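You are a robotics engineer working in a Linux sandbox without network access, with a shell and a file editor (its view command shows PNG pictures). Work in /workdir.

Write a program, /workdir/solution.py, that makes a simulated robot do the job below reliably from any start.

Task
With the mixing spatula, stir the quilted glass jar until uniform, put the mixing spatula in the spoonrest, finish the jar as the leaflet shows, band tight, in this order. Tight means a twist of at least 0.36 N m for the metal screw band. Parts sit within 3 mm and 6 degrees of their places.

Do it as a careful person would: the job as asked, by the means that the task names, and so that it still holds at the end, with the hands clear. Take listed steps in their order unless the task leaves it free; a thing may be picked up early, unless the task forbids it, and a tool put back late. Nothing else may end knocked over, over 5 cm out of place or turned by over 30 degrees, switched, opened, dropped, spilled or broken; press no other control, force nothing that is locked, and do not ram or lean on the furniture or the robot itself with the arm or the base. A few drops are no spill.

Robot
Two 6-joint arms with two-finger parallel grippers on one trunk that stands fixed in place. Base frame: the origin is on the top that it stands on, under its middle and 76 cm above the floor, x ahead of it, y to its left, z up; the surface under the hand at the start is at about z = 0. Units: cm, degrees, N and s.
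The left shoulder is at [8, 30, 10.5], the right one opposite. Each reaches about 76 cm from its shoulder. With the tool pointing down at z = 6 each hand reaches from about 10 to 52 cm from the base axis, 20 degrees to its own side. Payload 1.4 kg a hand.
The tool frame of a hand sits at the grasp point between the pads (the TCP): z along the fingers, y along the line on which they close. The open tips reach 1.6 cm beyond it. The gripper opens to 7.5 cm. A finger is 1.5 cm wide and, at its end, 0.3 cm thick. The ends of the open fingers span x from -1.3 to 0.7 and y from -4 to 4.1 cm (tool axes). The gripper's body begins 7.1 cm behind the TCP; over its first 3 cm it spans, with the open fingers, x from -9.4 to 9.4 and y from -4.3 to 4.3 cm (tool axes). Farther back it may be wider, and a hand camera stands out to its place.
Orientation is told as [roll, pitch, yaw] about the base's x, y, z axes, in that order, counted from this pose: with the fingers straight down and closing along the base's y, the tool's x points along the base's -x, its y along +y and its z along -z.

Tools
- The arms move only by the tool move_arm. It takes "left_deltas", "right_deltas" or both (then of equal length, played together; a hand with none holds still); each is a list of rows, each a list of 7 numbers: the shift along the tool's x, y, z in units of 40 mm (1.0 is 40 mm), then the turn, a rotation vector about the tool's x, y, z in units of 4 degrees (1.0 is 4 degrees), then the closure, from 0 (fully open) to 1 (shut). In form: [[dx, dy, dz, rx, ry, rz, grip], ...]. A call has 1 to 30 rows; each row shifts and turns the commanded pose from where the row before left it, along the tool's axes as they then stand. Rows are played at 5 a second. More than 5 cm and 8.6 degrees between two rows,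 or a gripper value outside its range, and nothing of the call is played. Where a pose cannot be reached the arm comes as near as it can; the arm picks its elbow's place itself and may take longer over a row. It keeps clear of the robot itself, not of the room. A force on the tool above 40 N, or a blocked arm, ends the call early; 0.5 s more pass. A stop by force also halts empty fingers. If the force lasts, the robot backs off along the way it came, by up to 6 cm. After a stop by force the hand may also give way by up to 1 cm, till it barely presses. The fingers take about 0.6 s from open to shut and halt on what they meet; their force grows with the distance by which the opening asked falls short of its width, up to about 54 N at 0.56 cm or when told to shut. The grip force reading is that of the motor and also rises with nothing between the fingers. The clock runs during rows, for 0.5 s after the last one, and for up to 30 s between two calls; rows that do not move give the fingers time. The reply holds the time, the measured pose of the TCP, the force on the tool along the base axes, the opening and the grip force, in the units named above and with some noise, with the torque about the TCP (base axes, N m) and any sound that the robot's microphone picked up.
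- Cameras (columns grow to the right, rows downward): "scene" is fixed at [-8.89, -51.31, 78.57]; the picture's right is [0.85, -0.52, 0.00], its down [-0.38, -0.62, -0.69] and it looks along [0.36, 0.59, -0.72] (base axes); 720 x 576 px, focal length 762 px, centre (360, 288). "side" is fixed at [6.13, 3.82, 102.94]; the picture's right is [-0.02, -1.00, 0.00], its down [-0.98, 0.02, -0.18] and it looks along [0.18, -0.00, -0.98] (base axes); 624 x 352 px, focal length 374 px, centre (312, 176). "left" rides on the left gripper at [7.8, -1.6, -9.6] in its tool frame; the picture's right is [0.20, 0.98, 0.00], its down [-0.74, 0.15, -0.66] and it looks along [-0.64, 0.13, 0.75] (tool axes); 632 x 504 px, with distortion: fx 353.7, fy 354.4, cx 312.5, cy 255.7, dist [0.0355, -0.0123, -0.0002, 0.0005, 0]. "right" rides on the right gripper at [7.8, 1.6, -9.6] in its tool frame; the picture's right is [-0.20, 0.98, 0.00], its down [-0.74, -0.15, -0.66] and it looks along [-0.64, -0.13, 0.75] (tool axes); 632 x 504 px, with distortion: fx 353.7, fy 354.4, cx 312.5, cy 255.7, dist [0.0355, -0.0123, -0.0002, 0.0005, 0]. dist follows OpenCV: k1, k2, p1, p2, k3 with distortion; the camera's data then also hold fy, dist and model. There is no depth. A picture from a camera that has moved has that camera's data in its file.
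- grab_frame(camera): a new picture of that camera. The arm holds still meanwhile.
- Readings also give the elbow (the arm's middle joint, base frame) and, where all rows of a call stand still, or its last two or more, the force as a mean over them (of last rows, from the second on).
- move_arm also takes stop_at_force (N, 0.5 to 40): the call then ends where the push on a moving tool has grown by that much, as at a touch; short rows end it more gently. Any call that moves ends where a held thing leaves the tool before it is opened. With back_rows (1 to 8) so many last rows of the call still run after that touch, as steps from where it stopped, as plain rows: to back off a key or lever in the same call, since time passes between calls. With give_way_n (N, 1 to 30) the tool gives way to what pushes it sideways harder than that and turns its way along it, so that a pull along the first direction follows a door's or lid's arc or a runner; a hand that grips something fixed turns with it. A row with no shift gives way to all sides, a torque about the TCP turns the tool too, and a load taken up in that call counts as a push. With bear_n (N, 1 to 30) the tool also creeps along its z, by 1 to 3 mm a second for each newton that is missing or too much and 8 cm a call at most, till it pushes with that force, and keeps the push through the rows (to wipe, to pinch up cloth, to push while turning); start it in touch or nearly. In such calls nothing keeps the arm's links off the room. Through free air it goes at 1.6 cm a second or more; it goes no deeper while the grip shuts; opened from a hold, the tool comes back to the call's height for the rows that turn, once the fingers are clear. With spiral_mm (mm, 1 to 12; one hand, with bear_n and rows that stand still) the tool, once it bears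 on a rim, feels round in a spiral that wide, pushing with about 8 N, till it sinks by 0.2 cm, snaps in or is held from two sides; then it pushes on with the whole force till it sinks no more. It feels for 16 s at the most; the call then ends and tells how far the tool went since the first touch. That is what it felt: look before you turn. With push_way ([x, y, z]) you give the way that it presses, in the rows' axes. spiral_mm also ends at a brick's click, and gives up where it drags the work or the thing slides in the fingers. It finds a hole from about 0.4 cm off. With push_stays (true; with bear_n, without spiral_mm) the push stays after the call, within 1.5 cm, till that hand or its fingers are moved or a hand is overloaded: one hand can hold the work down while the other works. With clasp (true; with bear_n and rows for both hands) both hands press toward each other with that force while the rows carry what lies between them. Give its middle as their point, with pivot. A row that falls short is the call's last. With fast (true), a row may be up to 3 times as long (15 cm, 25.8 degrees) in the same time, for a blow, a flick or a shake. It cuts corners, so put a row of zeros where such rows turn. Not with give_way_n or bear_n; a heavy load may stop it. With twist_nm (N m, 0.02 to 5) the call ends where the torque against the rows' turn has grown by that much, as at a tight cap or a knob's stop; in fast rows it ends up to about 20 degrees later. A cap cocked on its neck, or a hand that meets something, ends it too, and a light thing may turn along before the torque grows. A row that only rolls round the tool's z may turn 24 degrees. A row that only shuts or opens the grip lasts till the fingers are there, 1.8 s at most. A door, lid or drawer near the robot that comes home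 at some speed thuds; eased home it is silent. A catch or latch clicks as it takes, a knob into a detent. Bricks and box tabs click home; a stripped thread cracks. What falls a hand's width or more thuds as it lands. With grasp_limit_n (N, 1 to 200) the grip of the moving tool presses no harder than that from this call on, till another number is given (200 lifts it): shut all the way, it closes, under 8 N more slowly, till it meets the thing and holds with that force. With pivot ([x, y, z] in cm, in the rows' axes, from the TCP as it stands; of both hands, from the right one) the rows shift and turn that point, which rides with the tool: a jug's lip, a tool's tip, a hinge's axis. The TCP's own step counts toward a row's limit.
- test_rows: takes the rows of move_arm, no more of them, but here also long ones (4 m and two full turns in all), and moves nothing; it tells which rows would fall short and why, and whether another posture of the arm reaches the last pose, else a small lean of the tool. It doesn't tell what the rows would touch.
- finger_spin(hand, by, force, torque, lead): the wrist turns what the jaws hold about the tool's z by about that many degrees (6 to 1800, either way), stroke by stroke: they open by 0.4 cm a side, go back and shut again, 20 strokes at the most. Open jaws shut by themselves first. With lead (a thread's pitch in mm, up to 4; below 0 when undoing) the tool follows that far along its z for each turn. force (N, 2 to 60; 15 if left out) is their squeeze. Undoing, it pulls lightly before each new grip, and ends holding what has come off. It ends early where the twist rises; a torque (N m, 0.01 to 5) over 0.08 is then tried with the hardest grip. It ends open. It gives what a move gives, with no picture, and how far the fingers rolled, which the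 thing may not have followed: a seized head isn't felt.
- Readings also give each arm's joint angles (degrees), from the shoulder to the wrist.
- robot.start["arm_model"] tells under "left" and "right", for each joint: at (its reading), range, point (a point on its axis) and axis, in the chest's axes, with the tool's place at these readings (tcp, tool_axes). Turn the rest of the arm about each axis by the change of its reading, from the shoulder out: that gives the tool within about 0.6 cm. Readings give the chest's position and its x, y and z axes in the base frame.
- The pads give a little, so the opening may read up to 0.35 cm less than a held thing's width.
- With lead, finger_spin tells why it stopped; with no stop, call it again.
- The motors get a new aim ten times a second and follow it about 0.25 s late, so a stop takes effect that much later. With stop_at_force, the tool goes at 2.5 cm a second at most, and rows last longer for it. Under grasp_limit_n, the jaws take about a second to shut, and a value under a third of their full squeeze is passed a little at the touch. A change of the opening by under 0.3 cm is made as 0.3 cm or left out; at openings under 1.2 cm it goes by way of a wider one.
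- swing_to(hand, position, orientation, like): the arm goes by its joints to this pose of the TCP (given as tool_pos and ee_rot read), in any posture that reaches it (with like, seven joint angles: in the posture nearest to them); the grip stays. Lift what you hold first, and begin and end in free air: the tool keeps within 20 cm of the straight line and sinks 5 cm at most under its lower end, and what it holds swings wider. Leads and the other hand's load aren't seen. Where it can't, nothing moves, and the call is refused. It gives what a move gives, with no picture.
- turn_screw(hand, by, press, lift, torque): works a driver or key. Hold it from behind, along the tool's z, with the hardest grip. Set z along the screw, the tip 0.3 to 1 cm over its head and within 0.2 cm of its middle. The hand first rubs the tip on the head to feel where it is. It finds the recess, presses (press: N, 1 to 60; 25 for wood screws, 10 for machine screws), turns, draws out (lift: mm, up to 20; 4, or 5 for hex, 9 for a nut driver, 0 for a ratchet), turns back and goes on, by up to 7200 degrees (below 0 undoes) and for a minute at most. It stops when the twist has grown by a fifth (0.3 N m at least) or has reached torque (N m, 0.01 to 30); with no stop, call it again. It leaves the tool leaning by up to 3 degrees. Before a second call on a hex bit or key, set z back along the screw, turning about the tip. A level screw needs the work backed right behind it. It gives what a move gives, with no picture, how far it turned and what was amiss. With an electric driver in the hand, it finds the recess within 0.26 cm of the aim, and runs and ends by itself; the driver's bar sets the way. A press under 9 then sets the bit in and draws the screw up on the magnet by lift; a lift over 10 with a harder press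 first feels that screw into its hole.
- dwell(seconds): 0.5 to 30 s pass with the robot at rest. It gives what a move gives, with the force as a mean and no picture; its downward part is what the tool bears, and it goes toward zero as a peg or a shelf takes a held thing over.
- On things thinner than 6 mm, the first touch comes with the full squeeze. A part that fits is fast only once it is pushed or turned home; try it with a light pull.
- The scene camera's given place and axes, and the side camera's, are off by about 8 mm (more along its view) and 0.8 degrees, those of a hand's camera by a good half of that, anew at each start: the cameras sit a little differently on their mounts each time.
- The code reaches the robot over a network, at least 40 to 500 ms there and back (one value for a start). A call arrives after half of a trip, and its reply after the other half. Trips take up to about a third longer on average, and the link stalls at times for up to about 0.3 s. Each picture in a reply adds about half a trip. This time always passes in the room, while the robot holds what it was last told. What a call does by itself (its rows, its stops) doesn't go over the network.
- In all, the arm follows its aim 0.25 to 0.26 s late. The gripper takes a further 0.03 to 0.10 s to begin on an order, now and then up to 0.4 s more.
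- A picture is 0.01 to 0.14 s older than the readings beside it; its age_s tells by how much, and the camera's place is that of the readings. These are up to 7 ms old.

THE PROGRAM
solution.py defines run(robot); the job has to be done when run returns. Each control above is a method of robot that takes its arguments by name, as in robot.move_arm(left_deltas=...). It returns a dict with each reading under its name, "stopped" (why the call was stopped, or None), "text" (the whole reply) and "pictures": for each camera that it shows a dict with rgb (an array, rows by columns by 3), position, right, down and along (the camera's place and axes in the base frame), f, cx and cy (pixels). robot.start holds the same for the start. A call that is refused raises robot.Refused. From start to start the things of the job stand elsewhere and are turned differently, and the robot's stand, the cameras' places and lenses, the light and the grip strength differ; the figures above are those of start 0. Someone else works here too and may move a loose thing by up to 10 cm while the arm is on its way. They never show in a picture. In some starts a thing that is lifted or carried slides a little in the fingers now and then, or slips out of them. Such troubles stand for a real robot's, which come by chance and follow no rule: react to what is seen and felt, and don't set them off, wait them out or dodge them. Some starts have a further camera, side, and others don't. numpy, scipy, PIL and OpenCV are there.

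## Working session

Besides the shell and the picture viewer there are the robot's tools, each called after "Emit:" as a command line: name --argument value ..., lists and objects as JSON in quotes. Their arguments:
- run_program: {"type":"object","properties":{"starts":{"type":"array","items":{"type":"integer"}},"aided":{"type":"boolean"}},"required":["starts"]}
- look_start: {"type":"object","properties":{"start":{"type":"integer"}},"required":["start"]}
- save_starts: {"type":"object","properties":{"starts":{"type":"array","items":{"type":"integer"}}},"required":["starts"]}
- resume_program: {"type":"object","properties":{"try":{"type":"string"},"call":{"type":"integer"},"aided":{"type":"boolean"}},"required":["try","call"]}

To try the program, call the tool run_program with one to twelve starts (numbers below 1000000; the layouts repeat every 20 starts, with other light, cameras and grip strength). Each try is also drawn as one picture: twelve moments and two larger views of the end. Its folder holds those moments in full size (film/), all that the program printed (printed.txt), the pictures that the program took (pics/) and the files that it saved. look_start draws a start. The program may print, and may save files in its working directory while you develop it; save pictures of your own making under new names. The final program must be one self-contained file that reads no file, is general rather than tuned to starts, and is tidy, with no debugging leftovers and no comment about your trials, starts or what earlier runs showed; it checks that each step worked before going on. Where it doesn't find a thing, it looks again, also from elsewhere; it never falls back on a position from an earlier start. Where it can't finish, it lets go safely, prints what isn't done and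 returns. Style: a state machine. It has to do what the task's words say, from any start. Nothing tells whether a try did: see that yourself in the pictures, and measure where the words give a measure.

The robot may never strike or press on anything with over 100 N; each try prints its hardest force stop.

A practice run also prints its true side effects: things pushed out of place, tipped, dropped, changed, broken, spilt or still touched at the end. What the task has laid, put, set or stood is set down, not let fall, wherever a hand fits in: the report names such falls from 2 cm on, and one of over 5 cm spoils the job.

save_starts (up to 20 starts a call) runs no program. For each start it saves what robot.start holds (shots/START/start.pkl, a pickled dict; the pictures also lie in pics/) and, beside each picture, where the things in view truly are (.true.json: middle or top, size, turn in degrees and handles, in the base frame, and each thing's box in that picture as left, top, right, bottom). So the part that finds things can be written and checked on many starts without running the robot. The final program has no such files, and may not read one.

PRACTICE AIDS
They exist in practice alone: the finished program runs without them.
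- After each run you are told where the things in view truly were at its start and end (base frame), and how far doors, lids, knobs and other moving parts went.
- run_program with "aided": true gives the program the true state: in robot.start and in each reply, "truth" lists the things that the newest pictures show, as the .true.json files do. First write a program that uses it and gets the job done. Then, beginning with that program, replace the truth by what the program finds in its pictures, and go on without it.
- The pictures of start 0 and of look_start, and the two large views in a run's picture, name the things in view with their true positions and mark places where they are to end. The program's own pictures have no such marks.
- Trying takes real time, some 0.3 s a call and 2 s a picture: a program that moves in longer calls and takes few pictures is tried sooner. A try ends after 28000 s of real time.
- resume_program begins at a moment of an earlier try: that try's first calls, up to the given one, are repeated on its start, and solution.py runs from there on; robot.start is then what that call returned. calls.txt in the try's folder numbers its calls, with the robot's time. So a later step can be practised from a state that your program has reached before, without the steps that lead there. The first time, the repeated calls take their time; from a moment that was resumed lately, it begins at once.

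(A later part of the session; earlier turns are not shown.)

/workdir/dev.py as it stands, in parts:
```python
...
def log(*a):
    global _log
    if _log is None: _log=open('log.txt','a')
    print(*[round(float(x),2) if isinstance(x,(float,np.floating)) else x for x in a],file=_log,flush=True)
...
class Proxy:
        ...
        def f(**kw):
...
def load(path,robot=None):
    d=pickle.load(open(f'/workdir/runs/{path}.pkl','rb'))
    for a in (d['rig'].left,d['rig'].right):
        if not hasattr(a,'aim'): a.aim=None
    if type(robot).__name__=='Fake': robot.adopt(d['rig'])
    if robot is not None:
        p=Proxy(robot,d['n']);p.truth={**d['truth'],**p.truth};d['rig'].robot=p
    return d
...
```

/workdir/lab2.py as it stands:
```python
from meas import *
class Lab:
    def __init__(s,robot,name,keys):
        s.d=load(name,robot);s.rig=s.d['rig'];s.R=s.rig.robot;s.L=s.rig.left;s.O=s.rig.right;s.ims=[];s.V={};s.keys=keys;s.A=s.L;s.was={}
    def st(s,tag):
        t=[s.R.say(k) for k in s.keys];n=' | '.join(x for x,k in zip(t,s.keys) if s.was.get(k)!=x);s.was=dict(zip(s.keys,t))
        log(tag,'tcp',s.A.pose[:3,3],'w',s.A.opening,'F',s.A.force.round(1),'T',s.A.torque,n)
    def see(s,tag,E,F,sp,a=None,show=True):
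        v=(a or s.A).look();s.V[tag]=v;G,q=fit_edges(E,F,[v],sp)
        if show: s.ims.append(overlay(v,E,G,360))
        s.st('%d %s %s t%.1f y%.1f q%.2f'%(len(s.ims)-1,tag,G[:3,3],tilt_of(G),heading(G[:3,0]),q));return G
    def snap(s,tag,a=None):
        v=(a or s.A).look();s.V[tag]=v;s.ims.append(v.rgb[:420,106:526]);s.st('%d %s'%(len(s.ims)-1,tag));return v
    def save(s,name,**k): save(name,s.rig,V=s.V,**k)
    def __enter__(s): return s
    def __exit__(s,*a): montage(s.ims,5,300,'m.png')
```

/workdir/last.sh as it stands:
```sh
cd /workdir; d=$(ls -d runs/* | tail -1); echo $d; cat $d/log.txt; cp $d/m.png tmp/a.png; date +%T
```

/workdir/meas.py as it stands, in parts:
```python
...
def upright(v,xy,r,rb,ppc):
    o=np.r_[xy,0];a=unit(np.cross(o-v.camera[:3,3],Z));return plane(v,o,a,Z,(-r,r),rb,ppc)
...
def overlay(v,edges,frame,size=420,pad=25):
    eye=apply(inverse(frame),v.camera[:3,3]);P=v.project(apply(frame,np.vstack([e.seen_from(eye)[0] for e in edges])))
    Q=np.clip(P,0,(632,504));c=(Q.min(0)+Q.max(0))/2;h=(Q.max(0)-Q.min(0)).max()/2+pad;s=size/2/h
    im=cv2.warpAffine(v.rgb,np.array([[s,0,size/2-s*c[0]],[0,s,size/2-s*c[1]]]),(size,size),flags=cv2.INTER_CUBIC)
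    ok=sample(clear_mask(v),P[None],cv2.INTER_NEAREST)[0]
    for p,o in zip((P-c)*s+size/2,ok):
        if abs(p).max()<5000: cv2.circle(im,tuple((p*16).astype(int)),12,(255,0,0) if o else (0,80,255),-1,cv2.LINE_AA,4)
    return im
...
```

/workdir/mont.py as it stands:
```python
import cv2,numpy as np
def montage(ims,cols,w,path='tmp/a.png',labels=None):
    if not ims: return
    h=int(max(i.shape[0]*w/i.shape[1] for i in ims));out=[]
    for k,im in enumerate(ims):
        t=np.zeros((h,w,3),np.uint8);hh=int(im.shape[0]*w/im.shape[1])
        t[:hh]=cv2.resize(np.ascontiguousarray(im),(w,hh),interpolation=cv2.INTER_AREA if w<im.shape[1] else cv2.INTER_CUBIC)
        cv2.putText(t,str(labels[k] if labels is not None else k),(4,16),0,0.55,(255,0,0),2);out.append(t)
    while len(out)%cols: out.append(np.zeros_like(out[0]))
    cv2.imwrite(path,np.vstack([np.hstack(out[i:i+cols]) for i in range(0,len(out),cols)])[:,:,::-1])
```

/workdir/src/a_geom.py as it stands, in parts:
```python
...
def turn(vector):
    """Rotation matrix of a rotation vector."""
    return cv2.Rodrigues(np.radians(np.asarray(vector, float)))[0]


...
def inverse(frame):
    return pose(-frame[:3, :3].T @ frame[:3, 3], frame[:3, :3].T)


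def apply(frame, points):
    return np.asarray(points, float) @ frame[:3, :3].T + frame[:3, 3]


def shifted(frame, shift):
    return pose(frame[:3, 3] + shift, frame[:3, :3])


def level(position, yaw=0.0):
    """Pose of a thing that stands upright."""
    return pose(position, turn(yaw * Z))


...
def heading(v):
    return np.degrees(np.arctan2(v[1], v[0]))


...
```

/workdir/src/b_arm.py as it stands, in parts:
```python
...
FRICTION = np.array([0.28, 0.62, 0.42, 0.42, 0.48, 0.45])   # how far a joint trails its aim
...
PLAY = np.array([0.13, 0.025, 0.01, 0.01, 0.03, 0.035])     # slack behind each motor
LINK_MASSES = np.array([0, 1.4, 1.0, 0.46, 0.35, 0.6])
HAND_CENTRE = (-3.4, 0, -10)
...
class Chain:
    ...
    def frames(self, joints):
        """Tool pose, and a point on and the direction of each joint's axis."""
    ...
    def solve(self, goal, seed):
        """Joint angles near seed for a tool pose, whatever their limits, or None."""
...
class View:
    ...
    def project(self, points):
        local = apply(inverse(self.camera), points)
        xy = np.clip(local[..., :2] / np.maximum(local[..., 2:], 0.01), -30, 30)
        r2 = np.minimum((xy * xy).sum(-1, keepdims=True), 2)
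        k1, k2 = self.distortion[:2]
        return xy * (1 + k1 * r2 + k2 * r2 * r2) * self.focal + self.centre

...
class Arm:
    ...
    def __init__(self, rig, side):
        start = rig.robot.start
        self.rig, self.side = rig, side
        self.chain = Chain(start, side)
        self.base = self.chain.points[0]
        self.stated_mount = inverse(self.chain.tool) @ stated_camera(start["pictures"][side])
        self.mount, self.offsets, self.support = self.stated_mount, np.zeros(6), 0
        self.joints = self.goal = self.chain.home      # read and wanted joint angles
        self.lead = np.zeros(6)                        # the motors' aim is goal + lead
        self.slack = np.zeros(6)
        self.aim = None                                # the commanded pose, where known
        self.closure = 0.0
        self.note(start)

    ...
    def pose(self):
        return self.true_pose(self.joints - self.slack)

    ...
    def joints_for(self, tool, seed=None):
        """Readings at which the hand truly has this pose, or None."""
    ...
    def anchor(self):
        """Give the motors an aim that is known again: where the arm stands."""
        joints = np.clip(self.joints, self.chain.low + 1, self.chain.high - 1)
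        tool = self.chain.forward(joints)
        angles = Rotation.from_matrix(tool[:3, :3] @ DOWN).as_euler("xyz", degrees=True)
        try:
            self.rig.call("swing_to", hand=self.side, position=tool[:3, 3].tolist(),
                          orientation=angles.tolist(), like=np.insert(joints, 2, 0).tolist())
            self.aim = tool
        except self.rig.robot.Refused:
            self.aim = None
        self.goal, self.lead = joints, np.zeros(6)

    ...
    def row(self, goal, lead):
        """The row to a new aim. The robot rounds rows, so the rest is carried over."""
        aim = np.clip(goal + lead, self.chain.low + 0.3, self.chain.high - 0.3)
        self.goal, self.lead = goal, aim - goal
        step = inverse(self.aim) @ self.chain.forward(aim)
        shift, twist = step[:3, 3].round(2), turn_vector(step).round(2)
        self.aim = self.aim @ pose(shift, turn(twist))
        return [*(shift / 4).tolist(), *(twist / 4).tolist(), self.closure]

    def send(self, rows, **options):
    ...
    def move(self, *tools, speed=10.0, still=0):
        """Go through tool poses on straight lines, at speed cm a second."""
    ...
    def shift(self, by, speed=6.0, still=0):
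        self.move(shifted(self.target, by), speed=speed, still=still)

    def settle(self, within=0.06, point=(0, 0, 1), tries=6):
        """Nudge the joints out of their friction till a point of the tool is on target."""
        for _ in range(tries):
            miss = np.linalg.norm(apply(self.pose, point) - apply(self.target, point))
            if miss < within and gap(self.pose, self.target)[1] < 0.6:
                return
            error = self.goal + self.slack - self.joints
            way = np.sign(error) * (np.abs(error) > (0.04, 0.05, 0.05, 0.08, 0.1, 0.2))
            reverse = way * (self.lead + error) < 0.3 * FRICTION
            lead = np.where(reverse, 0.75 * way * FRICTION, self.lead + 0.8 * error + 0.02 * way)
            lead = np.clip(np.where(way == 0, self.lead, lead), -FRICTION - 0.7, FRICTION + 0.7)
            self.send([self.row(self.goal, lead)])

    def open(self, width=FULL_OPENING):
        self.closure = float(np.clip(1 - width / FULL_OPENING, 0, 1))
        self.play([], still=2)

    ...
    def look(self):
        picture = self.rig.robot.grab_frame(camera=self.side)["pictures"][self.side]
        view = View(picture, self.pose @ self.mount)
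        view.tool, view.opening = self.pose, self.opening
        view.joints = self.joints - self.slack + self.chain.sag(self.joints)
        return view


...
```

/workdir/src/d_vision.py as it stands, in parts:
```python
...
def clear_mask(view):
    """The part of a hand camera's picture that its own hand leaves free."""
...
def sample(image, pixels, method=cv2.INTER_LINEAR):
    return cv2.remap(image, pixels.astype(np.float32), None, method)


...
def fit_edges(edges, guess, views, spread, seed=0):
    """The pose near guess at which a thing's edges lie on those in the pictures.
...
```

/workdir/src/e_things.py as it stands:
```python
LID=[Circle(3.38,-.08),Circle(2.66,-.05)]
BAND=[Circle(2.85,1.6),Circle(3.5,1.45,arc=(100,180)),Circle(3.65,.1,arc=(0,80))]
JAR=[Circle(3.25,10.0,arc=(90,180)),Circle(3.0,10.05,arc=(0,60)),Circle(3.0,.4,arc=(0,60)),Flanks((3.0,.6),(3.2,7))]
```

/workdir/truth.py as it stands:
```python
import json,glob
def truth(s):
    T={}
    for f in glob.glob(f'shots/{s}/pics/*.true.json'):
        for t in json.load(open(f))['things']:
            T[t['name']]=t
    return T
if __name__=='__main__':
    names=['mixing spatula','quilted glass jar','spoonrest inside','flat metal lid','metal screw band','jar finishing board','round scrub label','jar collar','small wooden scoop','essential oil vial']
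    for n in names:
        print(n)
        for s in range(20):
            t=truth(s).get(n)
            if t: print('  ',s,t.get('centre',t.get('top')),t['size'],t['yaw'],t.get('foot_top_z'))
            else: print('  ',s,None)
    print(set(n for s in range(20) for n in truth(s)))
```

```bash
cd /workdir
python - <<'E'
s=open('src/b_arm.py').read()
a=s.index("    def settle(");b=s.index("    def open(")
s=s[:a]+'''    def settle(self, tool, point=(0, 0, 1), within=0.05, tries=8):
        """Bring a point of the tool exactly over its place at the given pose.

        Only the wrist moves. It backs off and comes again each time, since a
        sticking joint does not follow a small change of its aim.
        """
        wanted, overshoot = apply(tool, point), np.zeros(6)
        for count in range(tries):
            error = (wanted - apply(self.pose, point))[:2]
            if np.linalg.norm(error) < within * (1 + count / 12):
                break
            levers = np.radians(self.levers(self.joints, point))[3:, :2]
            change = np.linalg.solve(levers @ levers.T + 0.002 * np.eye(3), levers @ error)
            goal = self.joints + np.r_[0, 0, 0, np.clip(change, -2, 2)]
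            back, forth = -WRIST * (FRICTION + 0.6), WRIST * (0.8 * FRICTION - overshoot)
            self.send([self.row(goal, lead) for lead in (back, back, forth)])
            overshoot += (self.joints - goal) / (count + 2)
        self.goal, self.lead = self.joints, self.goal + self.lead - self.joints

    def dip(self, depth, point=(0, 0, 1)):
        """Lower a point of the tool by the shoulder alone; the other joints stay stuck."""
        angle = -depth / np.radians(self.levers(self.joints, point))[1, 2]
        goals = np.linspace(self.joints, self.joints + SHOULDER * angle, int(depth / 0.2) + 3)
        self.send([self.row(goal, SHOULDER * FRICTION) for goal in [*goals, goals[-1], goals[-1]]])

    def press(self, force, point=(0, 0, 1)):
        """Bear straight down on what a point of the tool touches."""
        self.bearing_point = point
        rows = []
        for self.bearing in np.linspace(self.bearing, force, int(abs(force - self.bearing) / 4) + 2):
            rows.append(self.row(self.goal, self.lead))
        self.send(rows + [self.row(self.goal, self.lead) for _ in range(3)])

    def levers(self, joints, point):
        """How a point of the tool moves for a radian of each joint."""
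        tool, points, axes = self.chain.frames(joints + self.offsets)
        return np.cross(axes, apply(tool, point) - points)

'''+s[b:]
s=s.replace("""        aim = np.clip(goal + lead, self.chain.low + 0.3, self.chain.high - 0.3)
        self.goal, self.lead = goal, aim - goal
""","""        torques = self.levers(goal, self.bearing_point) @ Z * -self.bearing / 100
        aim = np.clip(goal + lead + np.degrees(torques / STIFFNESS),
                      self.chain.low + 0.3, self.chain.high - 0.3)
        self.goal, self.lead = goal, lead
""")
s=s.replace("        self.closure = 0.0\n","        self.bearing, self.bearing_point = 0.0, Z      # a downward push, and where it acts\n        self.closure = 0.0\n")
s=s.replace("self.goal, self.lead = joints, np.zeros(6)","self.goal, self.lead, self.bearing = joints, np.zeros(6), 0.0")
s=s.replace("LINK_MASSES =","STIFFNESS = np.array([80, 80, 80, 10, 10, 10])              # N m per radian\nSHOULDER, WRIST = np.array([[0, 1, 0, 0, 0, 0], [0, 0, 0, 1, 1, 1]])\nLINK_MASSES =",1)
open('src/b_arm.py','w').write(s)
s=open('dev.py').read()
s=s.replace("a.aim=None\n","a.aim=None\n        if not hasattr(a,'bearing'): a.bearing=0.;a.bearing_point=Z\n")
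open('dev.py','w').write(s)
E
cat > solution.py <<'E'
import sys; sys.path.insert(0,'/workdir')
from lab2 import *
def run(robot):
    with Lab(robot,'018_start8/bandheld',('flat','quilted','band')) as b:
        L,O=b.L,b.O;hold,top=b.d['hold'],b.d['top'];pt=hold[:3,3]
        def obs(t): v=O.look();b.ims.append(upright(v,top[:2,3],5,(4,14),30));b.st('%d %s'%(len(b.ims)-1,t))
        T=level(top[:3,3]+.35*Z,40)@inverse(hold)
        L.move(shifted(T,[1,1,2]),shifted(T,.5*Z),T,speed=4);n=b.R.n;L.settle(T,pt,.04);obs('settled in %d'%(b.R.n-n))
        L.dip(.9,pt);obs('dip')
        L.shift(-1*Z,speed=1.5,still=3);obs('down')
        L.goal=L.joints_for(shifted(L.target,(L.pose-L.target)[2,3]*Z),L.goal);L.bearing=max(0,L.force[2]);L.press(6,pt);obs('press')
        b.save('bandon',hold=hold,top=top)
        for k in range(6):
            T=L.target;L.move(pose(T[:3,3]+(L.pose-T)[2,3]*Z,turn(-30*Z)@T[:3,:3]),speed=8,still=3);obs('turn %.1f'%(L.joints-L.goal)[5])
        b.save('turned',hold=hold,top=top)
E
python dry.py | tail -1
```

```text
dry ok 25 s
```

Emit:
resume_program --try "018_start8" --call 132 --aided true

```text
start 8: the program ran to its end; ended at 256 s after 25 calls; force stops 0; side effects: scrub jar/cap is still touched; picture: runs/022_start8/film.png
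truly, at the start (base frame, cm): mixing spatula middle [24.7, -13.4, 0.3], turned -8.0 degrees; quilted glass jar middle [31.1, 5.1, 5.1], turned -90.0 degrees; spoonrest inside top [42.0, -7.5, 0.4], turned -90.0 degrees; flat metal lid middle [26.0, 14.8, 2.1], turned -86.0 degrees; round scrub label middle [42.6, 30.9, 3.9], turned -88.0 degrees; jar collar middle [41.9, 12.6, 1.7], turned -88.0 degrees; small wooden scoop middle [46.0, 24.6, 4.5], turned -88.0 degrees; essential oil vial middle [46.1, 19.1, 3.6], turned -88.0 degrees; metal screw band middle [28.5, 24.9, 0.8], turned -60.0 degrees; jar finishing board middle [42.5, 20.0, 2.0], turned -88.0 degrees; lid middle [33.5, 41.5, 7.5], turned -80.0 degrees; vanilla cap middle [26.0, 34.5, 9.8], turned -78.0 degrees; medium measuring spoon middle [30.9, -25.0, 0.6], turned 7.0 degrees; small measuring spoon middle [29.1, -29.9, 0.5], turned -2.0 degrees; lavender oil bottle middle [33.5, 41.5, 4.0], turned -80.0 degrees; vanilla extract bottle middle [26.0, 34.5, 5.1], turned -78.0 degrees
truly, at the end (base frame, cm): mixing spatula middle [24.7, -13.4, 0.3], turned -8.0 degrees; quilted glass jar middle [30.7, 4.8, 5.1], turned -102.0 degrees; spoonrest inside top [42.0, -7.5, 0.4], turned -90.0 degrees; flat metal lid middle [30.3, 5.5, 10.3], turned 95.0 degrees; round scrub label middle [42.6, 30.9, 3.9], turned -88.0 degrees; jar collar middle [41.9, 12.6, 1.7], turned -88.0 degrees; small wooden scoop middle [46.0, 24.6, 4.5], turned -88.0 degrees; essential oil vial middle [46.1, 19.1, 3.6], turned -88.0 degrees; metal screw band middle [30.4, 5.0, 11.2], turned 180.0 degrees; large measuring spoon middle [31.5, -4.2, 0.9], turned 20.0 degrees; wooden lid rest middle [26.0, 14.8, 1.0], turned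 -86.0 degrees; medium measuring spoon middle [30.9, -25.0, 0.6], turned 7.0 degrees; spoonrest middle [42.0, -7.5, 0.6], turned -90.0 degrees; small measuring spoon middle [29.1, -29.9, 0.5], turned -2.0 degrees; jar finishing board middle [42.5, 20.0, 2.0], turned -88.0 degrees; jar leaflet middle [59.5, 7.6, 13.3], turned -90.0 degrees
saved bandon call 145
saved turned call 157
```

```bash
sh /workdir/last.sh
```

```text
runs/022_start8
0 settled in 5 tcp [30.77  5.2  12.25] w 7.18 F [ 0.1 -0.5  0.2] T [-0.03 -0.01  0.  ] flat [31.2, 4.9, 10.2] y-85.0 t0 | quilted [31.1, 5.1, 5.1] y-90.0 t0 | band [31.2, 5.4, 11.1] y0.0 t1
1 dip tcp [30.81  5.14 12.19] w 7.18 F [-1.6  1.4  3.4] T [-0.02 -0.14 -0.01] flat [31.3, 4.9, 10.2] y-85.0 t0 | band [31.2, 5.3, 11.1] y0.0 t0
2 down tcp [30.77  5.11 12.08] w 7.18 F [ 1.   1.3 12. ] T [ 0.02 -0.09  0.03] flat [31.2, 4.9, 10.2] y-85.0 t0 | band [31.2, 5.3, 11.1] y0.0 t1
3 press tcp [30.83  5.12 12.13] w 7.18 F [-1.4  1.3  6.9] T [-0.09 -0.14  0.06] flat [31.3, 4.9, 10.2] y-85.0 t0 | band [31.2, 5.3, 11.1] y0.0 t0
saved bandon call 145
4 turn 0.4 tcp [31.1   4.67 12.15] w 7.18 F [-0.8  0.8  5.2] T [-0.09  0.01  0.07] flat [31.3, 4.3, 10.2] y-114.0 t0 | quilted [31.1, 5.1, 5.1] y-91.0 t0 | band [31.5, 4.7, 11.1] y-29.0 t0
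5 turn 0.5 tcp [31.02  4.41 12.15] w 7.18 F [ 0.4 -0.3  6.2] T [-0.1   0.12  0.07] flat [31.0, 4.1, 10.2] y-143.0 t0 | quilted [30.9, 4.9, 5.1] y-98.0 t0 | band [31.4, 4.5, 11.1] y-59.0 t0
6 turn 0.4 tcp [30.87  4.23 12.2 ] w 7.18 F [ 2.  -2.2  7.3] T [-0.1   0.19  0.01] flat [30.8, 4.2, 10.2] y-174.0 t1 | quilted [30.7, 4.8, 5.1] y-102.0 t0 | band [31.2, 4.3, 11.2] y-90.0 t1
7 turn 0.1 tcp [30.56  4.47 12.26] w 7.18 F [ 1.6 -2.   7.2] T [-0.07  0.2   0.09] flat [30.5, 4.7, 10.3] y156.0 t2 | band [30.9, 4.6, 11.2] y-120.0 t2
8 turn 0.2 tcp [30.34  4.62 12.29] w 7.18 F [ 1.1 -2.   7.6] T [-0.04  0.23  0.03] flat [30.4, 5.1, 10.3] y125.0 t2 | band [30.7, 4.7, 11.2] y-150.0 t2
9 turn 0.3 tcp [30.12  4.9  12.26] w 7.18 F [ 0.1 -0.8  6.6] T [0.08 0.19 0.03] flat [30.3, 5.5, 10.3] y95.0 t2 | band [30.4, 5.0, 11.2] y180.0 t2
saved turned call 157
18:34:38
```

View /workdir/tmp/a.png

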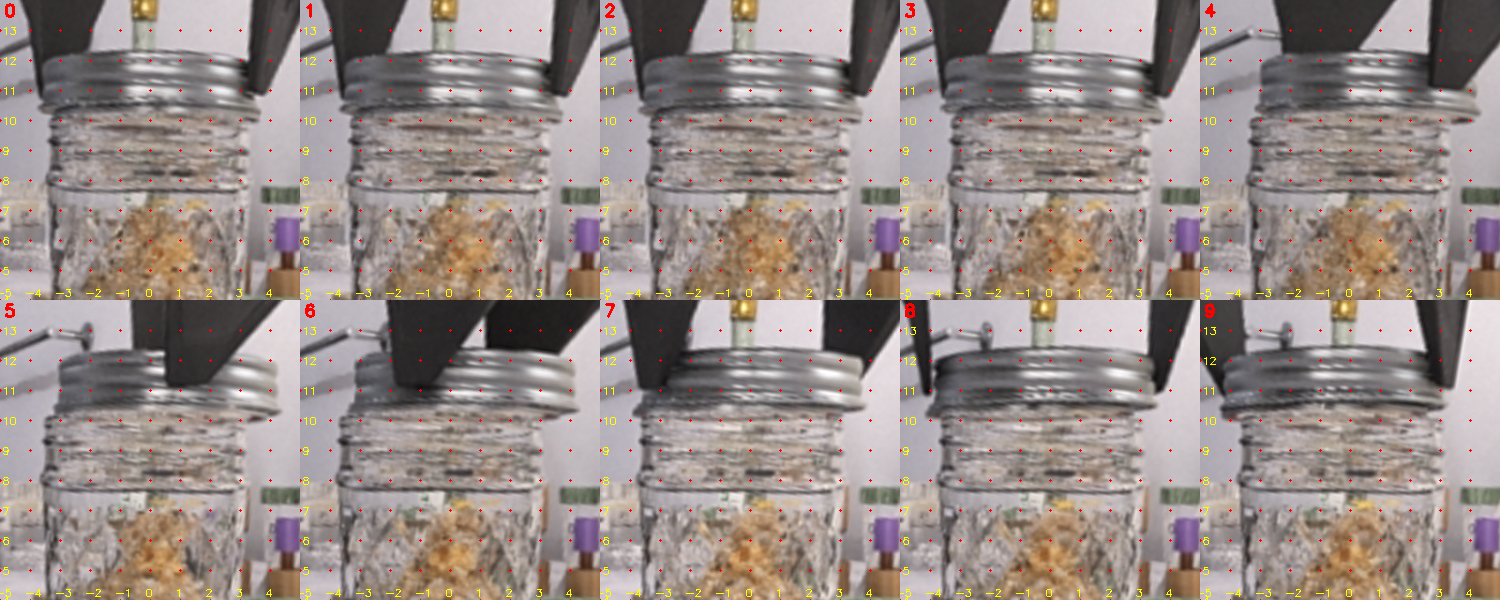

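```bash
cd /workdir; cat >> meas.py <<'E'
def radial(items,z,rr,arc,y=0):
    r=np.arange(*rr,.02);tot=0;n=1e-6
    for v,F in items:
        im=cv2.GaussianBlur(np.log(v.rgb+np.float32(25)),(0,0),.6);m=np.float32(clear_mask(v));e=apply(inverse(F),v.camera[:3,3])-Y*y
        a=np.arange(-177.5,180,5);a=np.radians(a[(abs(a)>=arc[0])&(abs(a)<=arc[1])]+heading(e))
        uv=v.project(apply(F,np.stack([np.outer(np.cos(a),r),np.outer(np.sin(a),r)+y,np.full((len(a),len(r)),z)],-1)))
        g=np.linalg.norm(np.gradient(sample(im,uv,cv2.INTER_CUBIC),axis=1),axis=2)/1.73/np.linalg.norm(np.gradient(uv,axis=1),axis=2);g=g/(g+.04);w=sample(m,uv).min(1);tot=tot+w@g;n+=w.sum()
    p=tot/n;k=[i for i in range(1,len(r)-1) if p[i]>p[i-1] and p[i]>=p[i+1]];k=sorted(sorted(k,key=lambda i:-p[i])[:5])
    return ' '.join('%.2f(%d)'%(r[i],100*p[i]) for i in k)
E
cat > t.py <<'E'
from meas import *
from truth import truth
for E,name,z,tests in((LID,'flat metal lid',2.2,[(-.05,(2.3,3.8))]),(BAND,'metal screw band',0,[(1.6,(2.5,3.9)),(.1,(3.3,4.1))])):
  it=[]
  for s in (8,0,13):
    V=load('006_start%d/cal'%s)['views'];p=np.r_[truth(s)[name]['centre'][:2],z]
    V=[v for v in V if np.linalg.norm(v.camera[:3,3]-p)<36 and (v.camera[2,3]-z)/np.linalg.norm(v.camera[:3,3]-p)>.7]
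    F,q=fit_edges(E,level(p),V,[.4,.4,.3,0,0,0]);print(name,s,len(V),F[:3,3]-p,round(q,2));it+=[(v,F) for v in V]
  for zz,rr in tests:
    for arc in((0,40),(70,110),(140,180)): print('  z',zz,arc,radial(it,zz,rr,arc))
V=load('017_start8/bandheld')['V']
for E,ks,p,tests in((LID,['lid1','lid2'],[25.78,14.75,2],[(-.05,(2.3,3.8))]),(BAND,['band1','band2'],[28.3,24.74,0],[(1.6,(2.5,3.9)),(.1,(3.3,4.1))])):
  it=[(V[k],fit_edges(E,level(p),[V[k]],[.2,.2,.2,0,0,0])[0]) for k in ks]
  for zz,rr in tests:
    for arc in((0,40),(45,70),(70,110),(110,140),(140,180)): print(ks[0],'z',zz,arc,radial(it,zz,rr,arc))
E
python t.py
```

```text
flat metal lid 8 13 [-0.49 -0.09 -0.14] 0.76
flat metal lid 0 14 [-0.42  0.25 -0.3 ] 0.68
flat metal lid 13 11 [ 0.31 -0.74 -0.19] 0.64
  z -0.05 (0, 40) 2.64(78) 3.08(55) 3.28(63) 3.34(64) 3.42(69)
  z -0.05 (70, 110) 2.64(71) 3.04(42) 3.08(42) 3.34(69) 3.74(35)
  z -0.05 (140, 180) 2.64(63) 3.36(79)
metal screw band 8 8 [-0.39 -0.19 -0.26] 0.69
metal screw band 0 12 [-0.36  0.29 -0.5 ] 0.59
metal screw band 13 8 [ 0.69 -0.92 -0.36] 0.64
  z 1.6 (0, 40) 2.82(63) 2.98(68) 3.24(62) 3.34(66) 3.54(60)
  z 1.6 (70, 110) 2.84(75) 3.04(73) 3.28(70) 3.40(60) 3.52(60)
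  z 1.6 (140, 180) 2.56(45) 2.86(81) 3.10(68) 3.32(66) 3.44(65)
  z 0.1 (0, 40) 3.40(65) 3.66(65) 3.92(47) 3.98(47)
  z 0.1 (70, 110) 3.32(64) 3.42(65) 3.54(62) 3.66(59) 3.76(55)
  z 0.1 (140, 180) 3.40(61) 3.56(57) 3.68(63) 3.92(66)
lid1 z -0.05 (0, 40) 2.68(90) 3.22(55) 3.32(79) 3.46(68) 3.50(72)
lid1 z -0.05 (45, 70) 2.42(29) 2.66(89) 3.26(41) 3.36(82) 3.44(63)
lid1 z -0.05 (70, 110) 2.42(36) 2.58(62) 2.66(83) 2.78(36) 3.40(80)
lid1 z -0.05 (110, 140) 2.32(59) 2.44(53) 2.64(64) 2.84(32) 3.38(85)
lid1 z -0.05 (140, 180) 2.66(82) 2.80(55) 2.88(63) 3.02(70) 3.36(86)
band1 z 1.6 (0, 40) 2.86(81) 2.96(81) 3.12(86) 3.22(87) 3.42(86)
band1 z 1.6 (45, 70) 2.84(74) 2.94(79) 3.12(86) 3.22(87) 3.42(84)
band1 z 1.6 (70, 110) 2.84(85) 2.96(71) 3.06(84) 3.22(86) 3.40(69)
band1 z 1.6 (110, 140) 2.74(67) 2.84(85) 3.04(89) 3.18(88) 3.40(64)
band1 z 1.6 (140, 180) 2.70(64) 2.74(64) 2.84(81) 3.00(91) 3.16(91)
band1 z 0.1 (0, 40) 3.40(49) 3.52(72) 3.64(77) 3.68(66) 3.74(51)
band1 z 0.1 (45, 70) 3.42(46) 3.56(76) 3.66(66) 3.70(70) 3.96(24)
band1 z 0.1 (70, 110) 3.40(70) 3.52(68) 3.60(65) 3.68(53) 3.72(55)
band1 z 0.1 (110, 140) 3.48(74) 3.64(64) 3.88(66) 3.96(70) 4.02(69)
band1 z 0.1 (140, 180) 3.44(69) 3.58(30) 3.64(35) 3.98(47) 4.04(53)
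```

```bash
cd /workdir; sed -i 's/^LID=.*/LID=[Circle(3.35,-.05,arc=(60,180)),Circle(2.64,-.05)]/; s/^BAND=.*/BAND=[Circle(2.87,1.6,arc=(0,120)),Circle(3.44,1.6,arc=(105,180)),Circle(3.68,.1,arc=(0,70))]/' src/e_things.py
cat > t.py <<'E'
from meas import *
V=load('017_start8/bandheld')['V'];W=load('018_start8/bandheld')['V'];ims=[]
for E,v,p in((LID,V['lid0'],[26,14.8,2.2]),(LID,V['lid1'],[26,14.8,2.2]),(LID,V['lid4'],[25.8,14.9,12.1]),(LID,W['c'],[31.1,5.17,10.3]),(BAND,V['band0'],[28.5,24.9,0]),(BAND,V['band1'],[28.5,24.9,0]),(BAND,V['band4'],[28.4,24.9,11.5]),(BAND,W['band4'],[28.4,24.8,11.5])):
    F,q=fit_edges(E,level(p),[v],[.3,.3,.3,0,0,0]);print(p-F[:3,3],round(q,2),apply(inverse(v.tool),F[:3,3]));ims.append(overlay(v,E,F,480,8))
row([ims[1],ims[5],ims[6]])
E
python t.py
```

```text
[0.31 0.09 0.12] 0.87 [ 2.4  -0.03  4.12]
[0.3  0.09 0.11] 0.86 [ 0.1  -0.03  2.08]
[0.17 0.09 0.07] 0.87 [0.09 0.04 0.67]
[0.34 0.03 0.14] 0.87 [-0.25  0.41  3.79]
[0.17 0.2  0.25] 0.68 [ 2.14 -0.24  6.23]
[0.14 0.17 0.15] 0.72 [-0.13  0.03  3.8 ]
[0.17 0.07 0.04] 0.79 [-0.05  0.01  1.99]
[0.23 0.1  0.02] 0.79 [-0.02  0.01  2.03]
```

View /workdir/tmp/a.png

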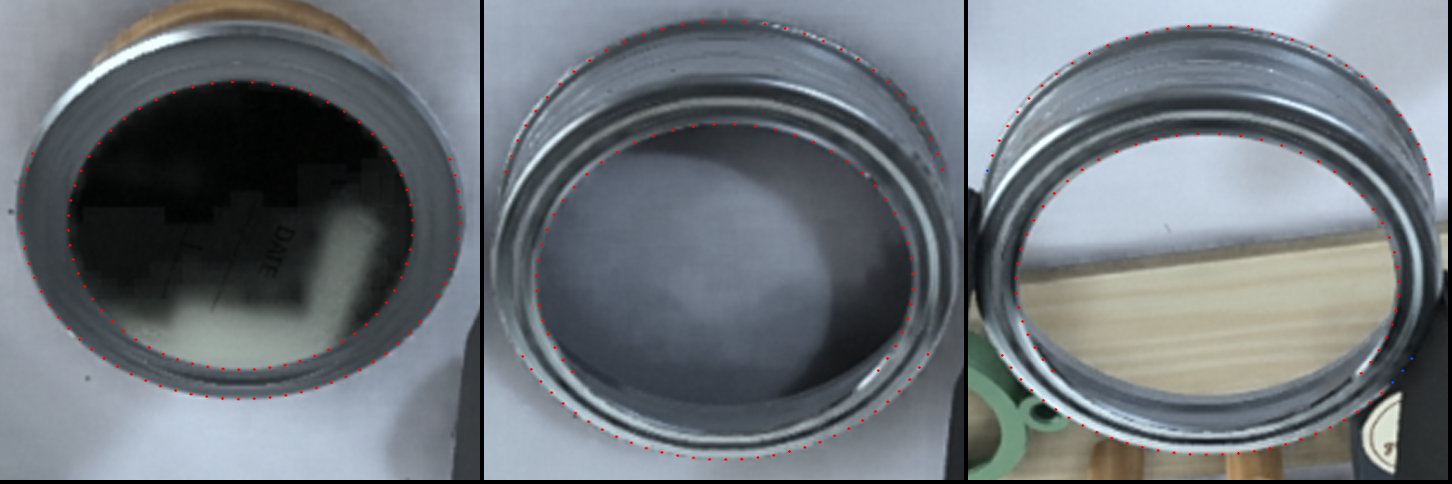

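```bash
cd /workdir
cat > solution.py <<'E'
import sys; sys.path.insert(0,'/workdir')
from lab2 import *
def run(robot):
    with Lab(robot,'018_start8/bandheld',('flat','quilted','band')) as b:
        L,O=b.L,b.O;hold,top,V=b.d['hold'],b.d['top'],b.d['V']
        top=fit_edges(LID,top,[V['c']],[.2,.2,.2,0,0,0])[0];v=V['band4'];hold=inverse(v.tool)@fit_edges(BAND,v.tool@hold,[v],[.2,.2,.2,0,0,0])[0];pt=hold[:3,3];log(top[:3,3],pt)
        def obs(t): v=O.look();b.ims.append(upright(v,top[:2,3],5,(4,14),30));b.st('%d %s'%(len(b.ims)-1,t))
        T=level(top[:3,3]+.7*Z,40)@inverse(hold)
        L.move(shifted(L.target,2*Z),shifted(T,[1,1,2]),shifted(T,.8*Z),T,speed=4);n=b.R.n;L.settle(T,pt,.04);obs('settled in %d'%(b.R.n-n))
        L.dip(1.1,pt);obs('dip')
        if apply(L.pose,pt)[2]>top[2,3]-.15: return
        L.dip(1,pt);obs('down')
        L.goal=L.joints;L.press(5,pt);obs('press')
        b.save('bandon',hold=hold,top=top)
        for k in range(6):
            L.move(level(np.r_[top[:2,3],apply(L.pose,pt)[2]-.05],10-30*k)@inverse(hold),speed=8,still=3);obs('turn %.1f'%(L.joints-L.goal)[5])
        b.save('turned',hold=hold,top=top)
E
python dry.py | tail -1
```

```text
dry ok 26 s
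```

Emit:
resume_program --try "018_start8" --call 132 --aided true

```text
start 8: the program ran to its end; ended at 228 s after 6 calls; force stops 0; side effects: scrub jar/cap is still touched; picture: runs/023_start8/film.png
truly, at the start (base frame, cm): mixing spatula middle [24.7, -13.4, 0.3], turned -8.0 degrees; quilted glass jar middle [31.1, 5.1, 5.1], turned -90.0 degrees; spoonrest inside top [42.0, -7.5, 0.4], turned -90.0 degrees; flat metal lid middle [26.0, 14.8, 2.1], turned -86.0 degrees; round scrub label middle [42.6, 30.9, 3.9], turned -88.0 degrees; jar collar middle [41.9, 12.6, 1.7], turned -88.0 degrees; small wooden scoop middle [46.0, 24.6, 4.5], turned -88.0 degrees; essential oil vial middle [46.1, 19.1, 3.6], turned -88.0 degrees; metal screw band middle [28.5, 24.9, 0.8], turned -60.0 degrees; jar finishing board middle [42.5, 20.0, 2.0], turned -88.0 degrees; lid middle [33.5, 41.5, 7.5], turned -80.0 degrees; vanilla cap middle [26.0, 34.5, 9.8], turned -78.0 degrees; medium measuring spoon middle [30.9, -25.0, 0.6], turned 7.0 degrees; small measuring spoon middle [29.1, -29.9, 0.5], turned -2.0 degrees; lavender oil bottle middle [33.5, 41.5, 4.0], turned -80.0 degrees; vanilla extract bottle middle [26.0, 34.5, 5.1], turned -78.0 degrees
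truly, at the end (base frame, cm): mixing spatula middle [24.7, -13.4, 0.3], turned -8.0 degrees; quilted glass jar middle [31.1, 5.1, 5.1], turned -90.0 degrees; spoonrest inside top [42.0, -7.5, 0.4], turned -90.0 degrees; flat metal lid middle [31.1, 5.2, 10.2], turned -86.0 degrees; round scrub label middle [42.6, 30.9, 3.9], turned -88.0 degrees; jar collar middle [41.9, 12.6, 1.7], turned -88.0 degrees; small wooden scoop middle [46.0, 24.6, 4.5], turned -88.0 degrees; essential oil vial middle [46.1, 19.1, 3.6], turned -88.0 degrees; metal screw band middle [31.2, 5.2, 11.1], turned 0.0 degrees; large measuring spoon middle [31.5, -4.2, 0.9], turned 20.0 degrees; wooden lid rest middle [26.0, 14.8, 1.0], turned -86.0 degrees; medium measuring spoon middle [30.9, -25.0, 0.6], turned 7.0 degrees; spoonrest middle [42.0, -7.5, 0.6], turned -90.0 degrees; small measuring spoon middle [29.1, -29.9, 0.5], turned -2.0 degrees; jar finishing board middle [42.5, 20.0, 2.0], turned -88.0 degrees; jar leaflet middle [59.5, 7.6, 13.3], turned -90.0 degrees
```

```bash
sh /workdir/last.sh
```

```text
runs/023_start8
[30.77  5.15 10.13] [-0.02  0.01  2.02]
0 settled in 2 tcp [30.78  5.1  12.73] w 7.18 F [0.3 1.7 0.1] T [-0.02 -0.01  0.  ] flat [31.1, 5.2, 10.2] y-86.0 t0 | quilted [31.1, 5.1, 5.1] y-90.0 t0 | band [31.2, 5.2, 11.6] y0.0 t1
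1 dip tcp [30.82  5.03 12.17] w 7.18 F [-0.9  0.6  3.5] T [ 0.08  0.04 -0.04] band [31.2, 5.2, 11.1] y0.0 t1
18:47:37
```

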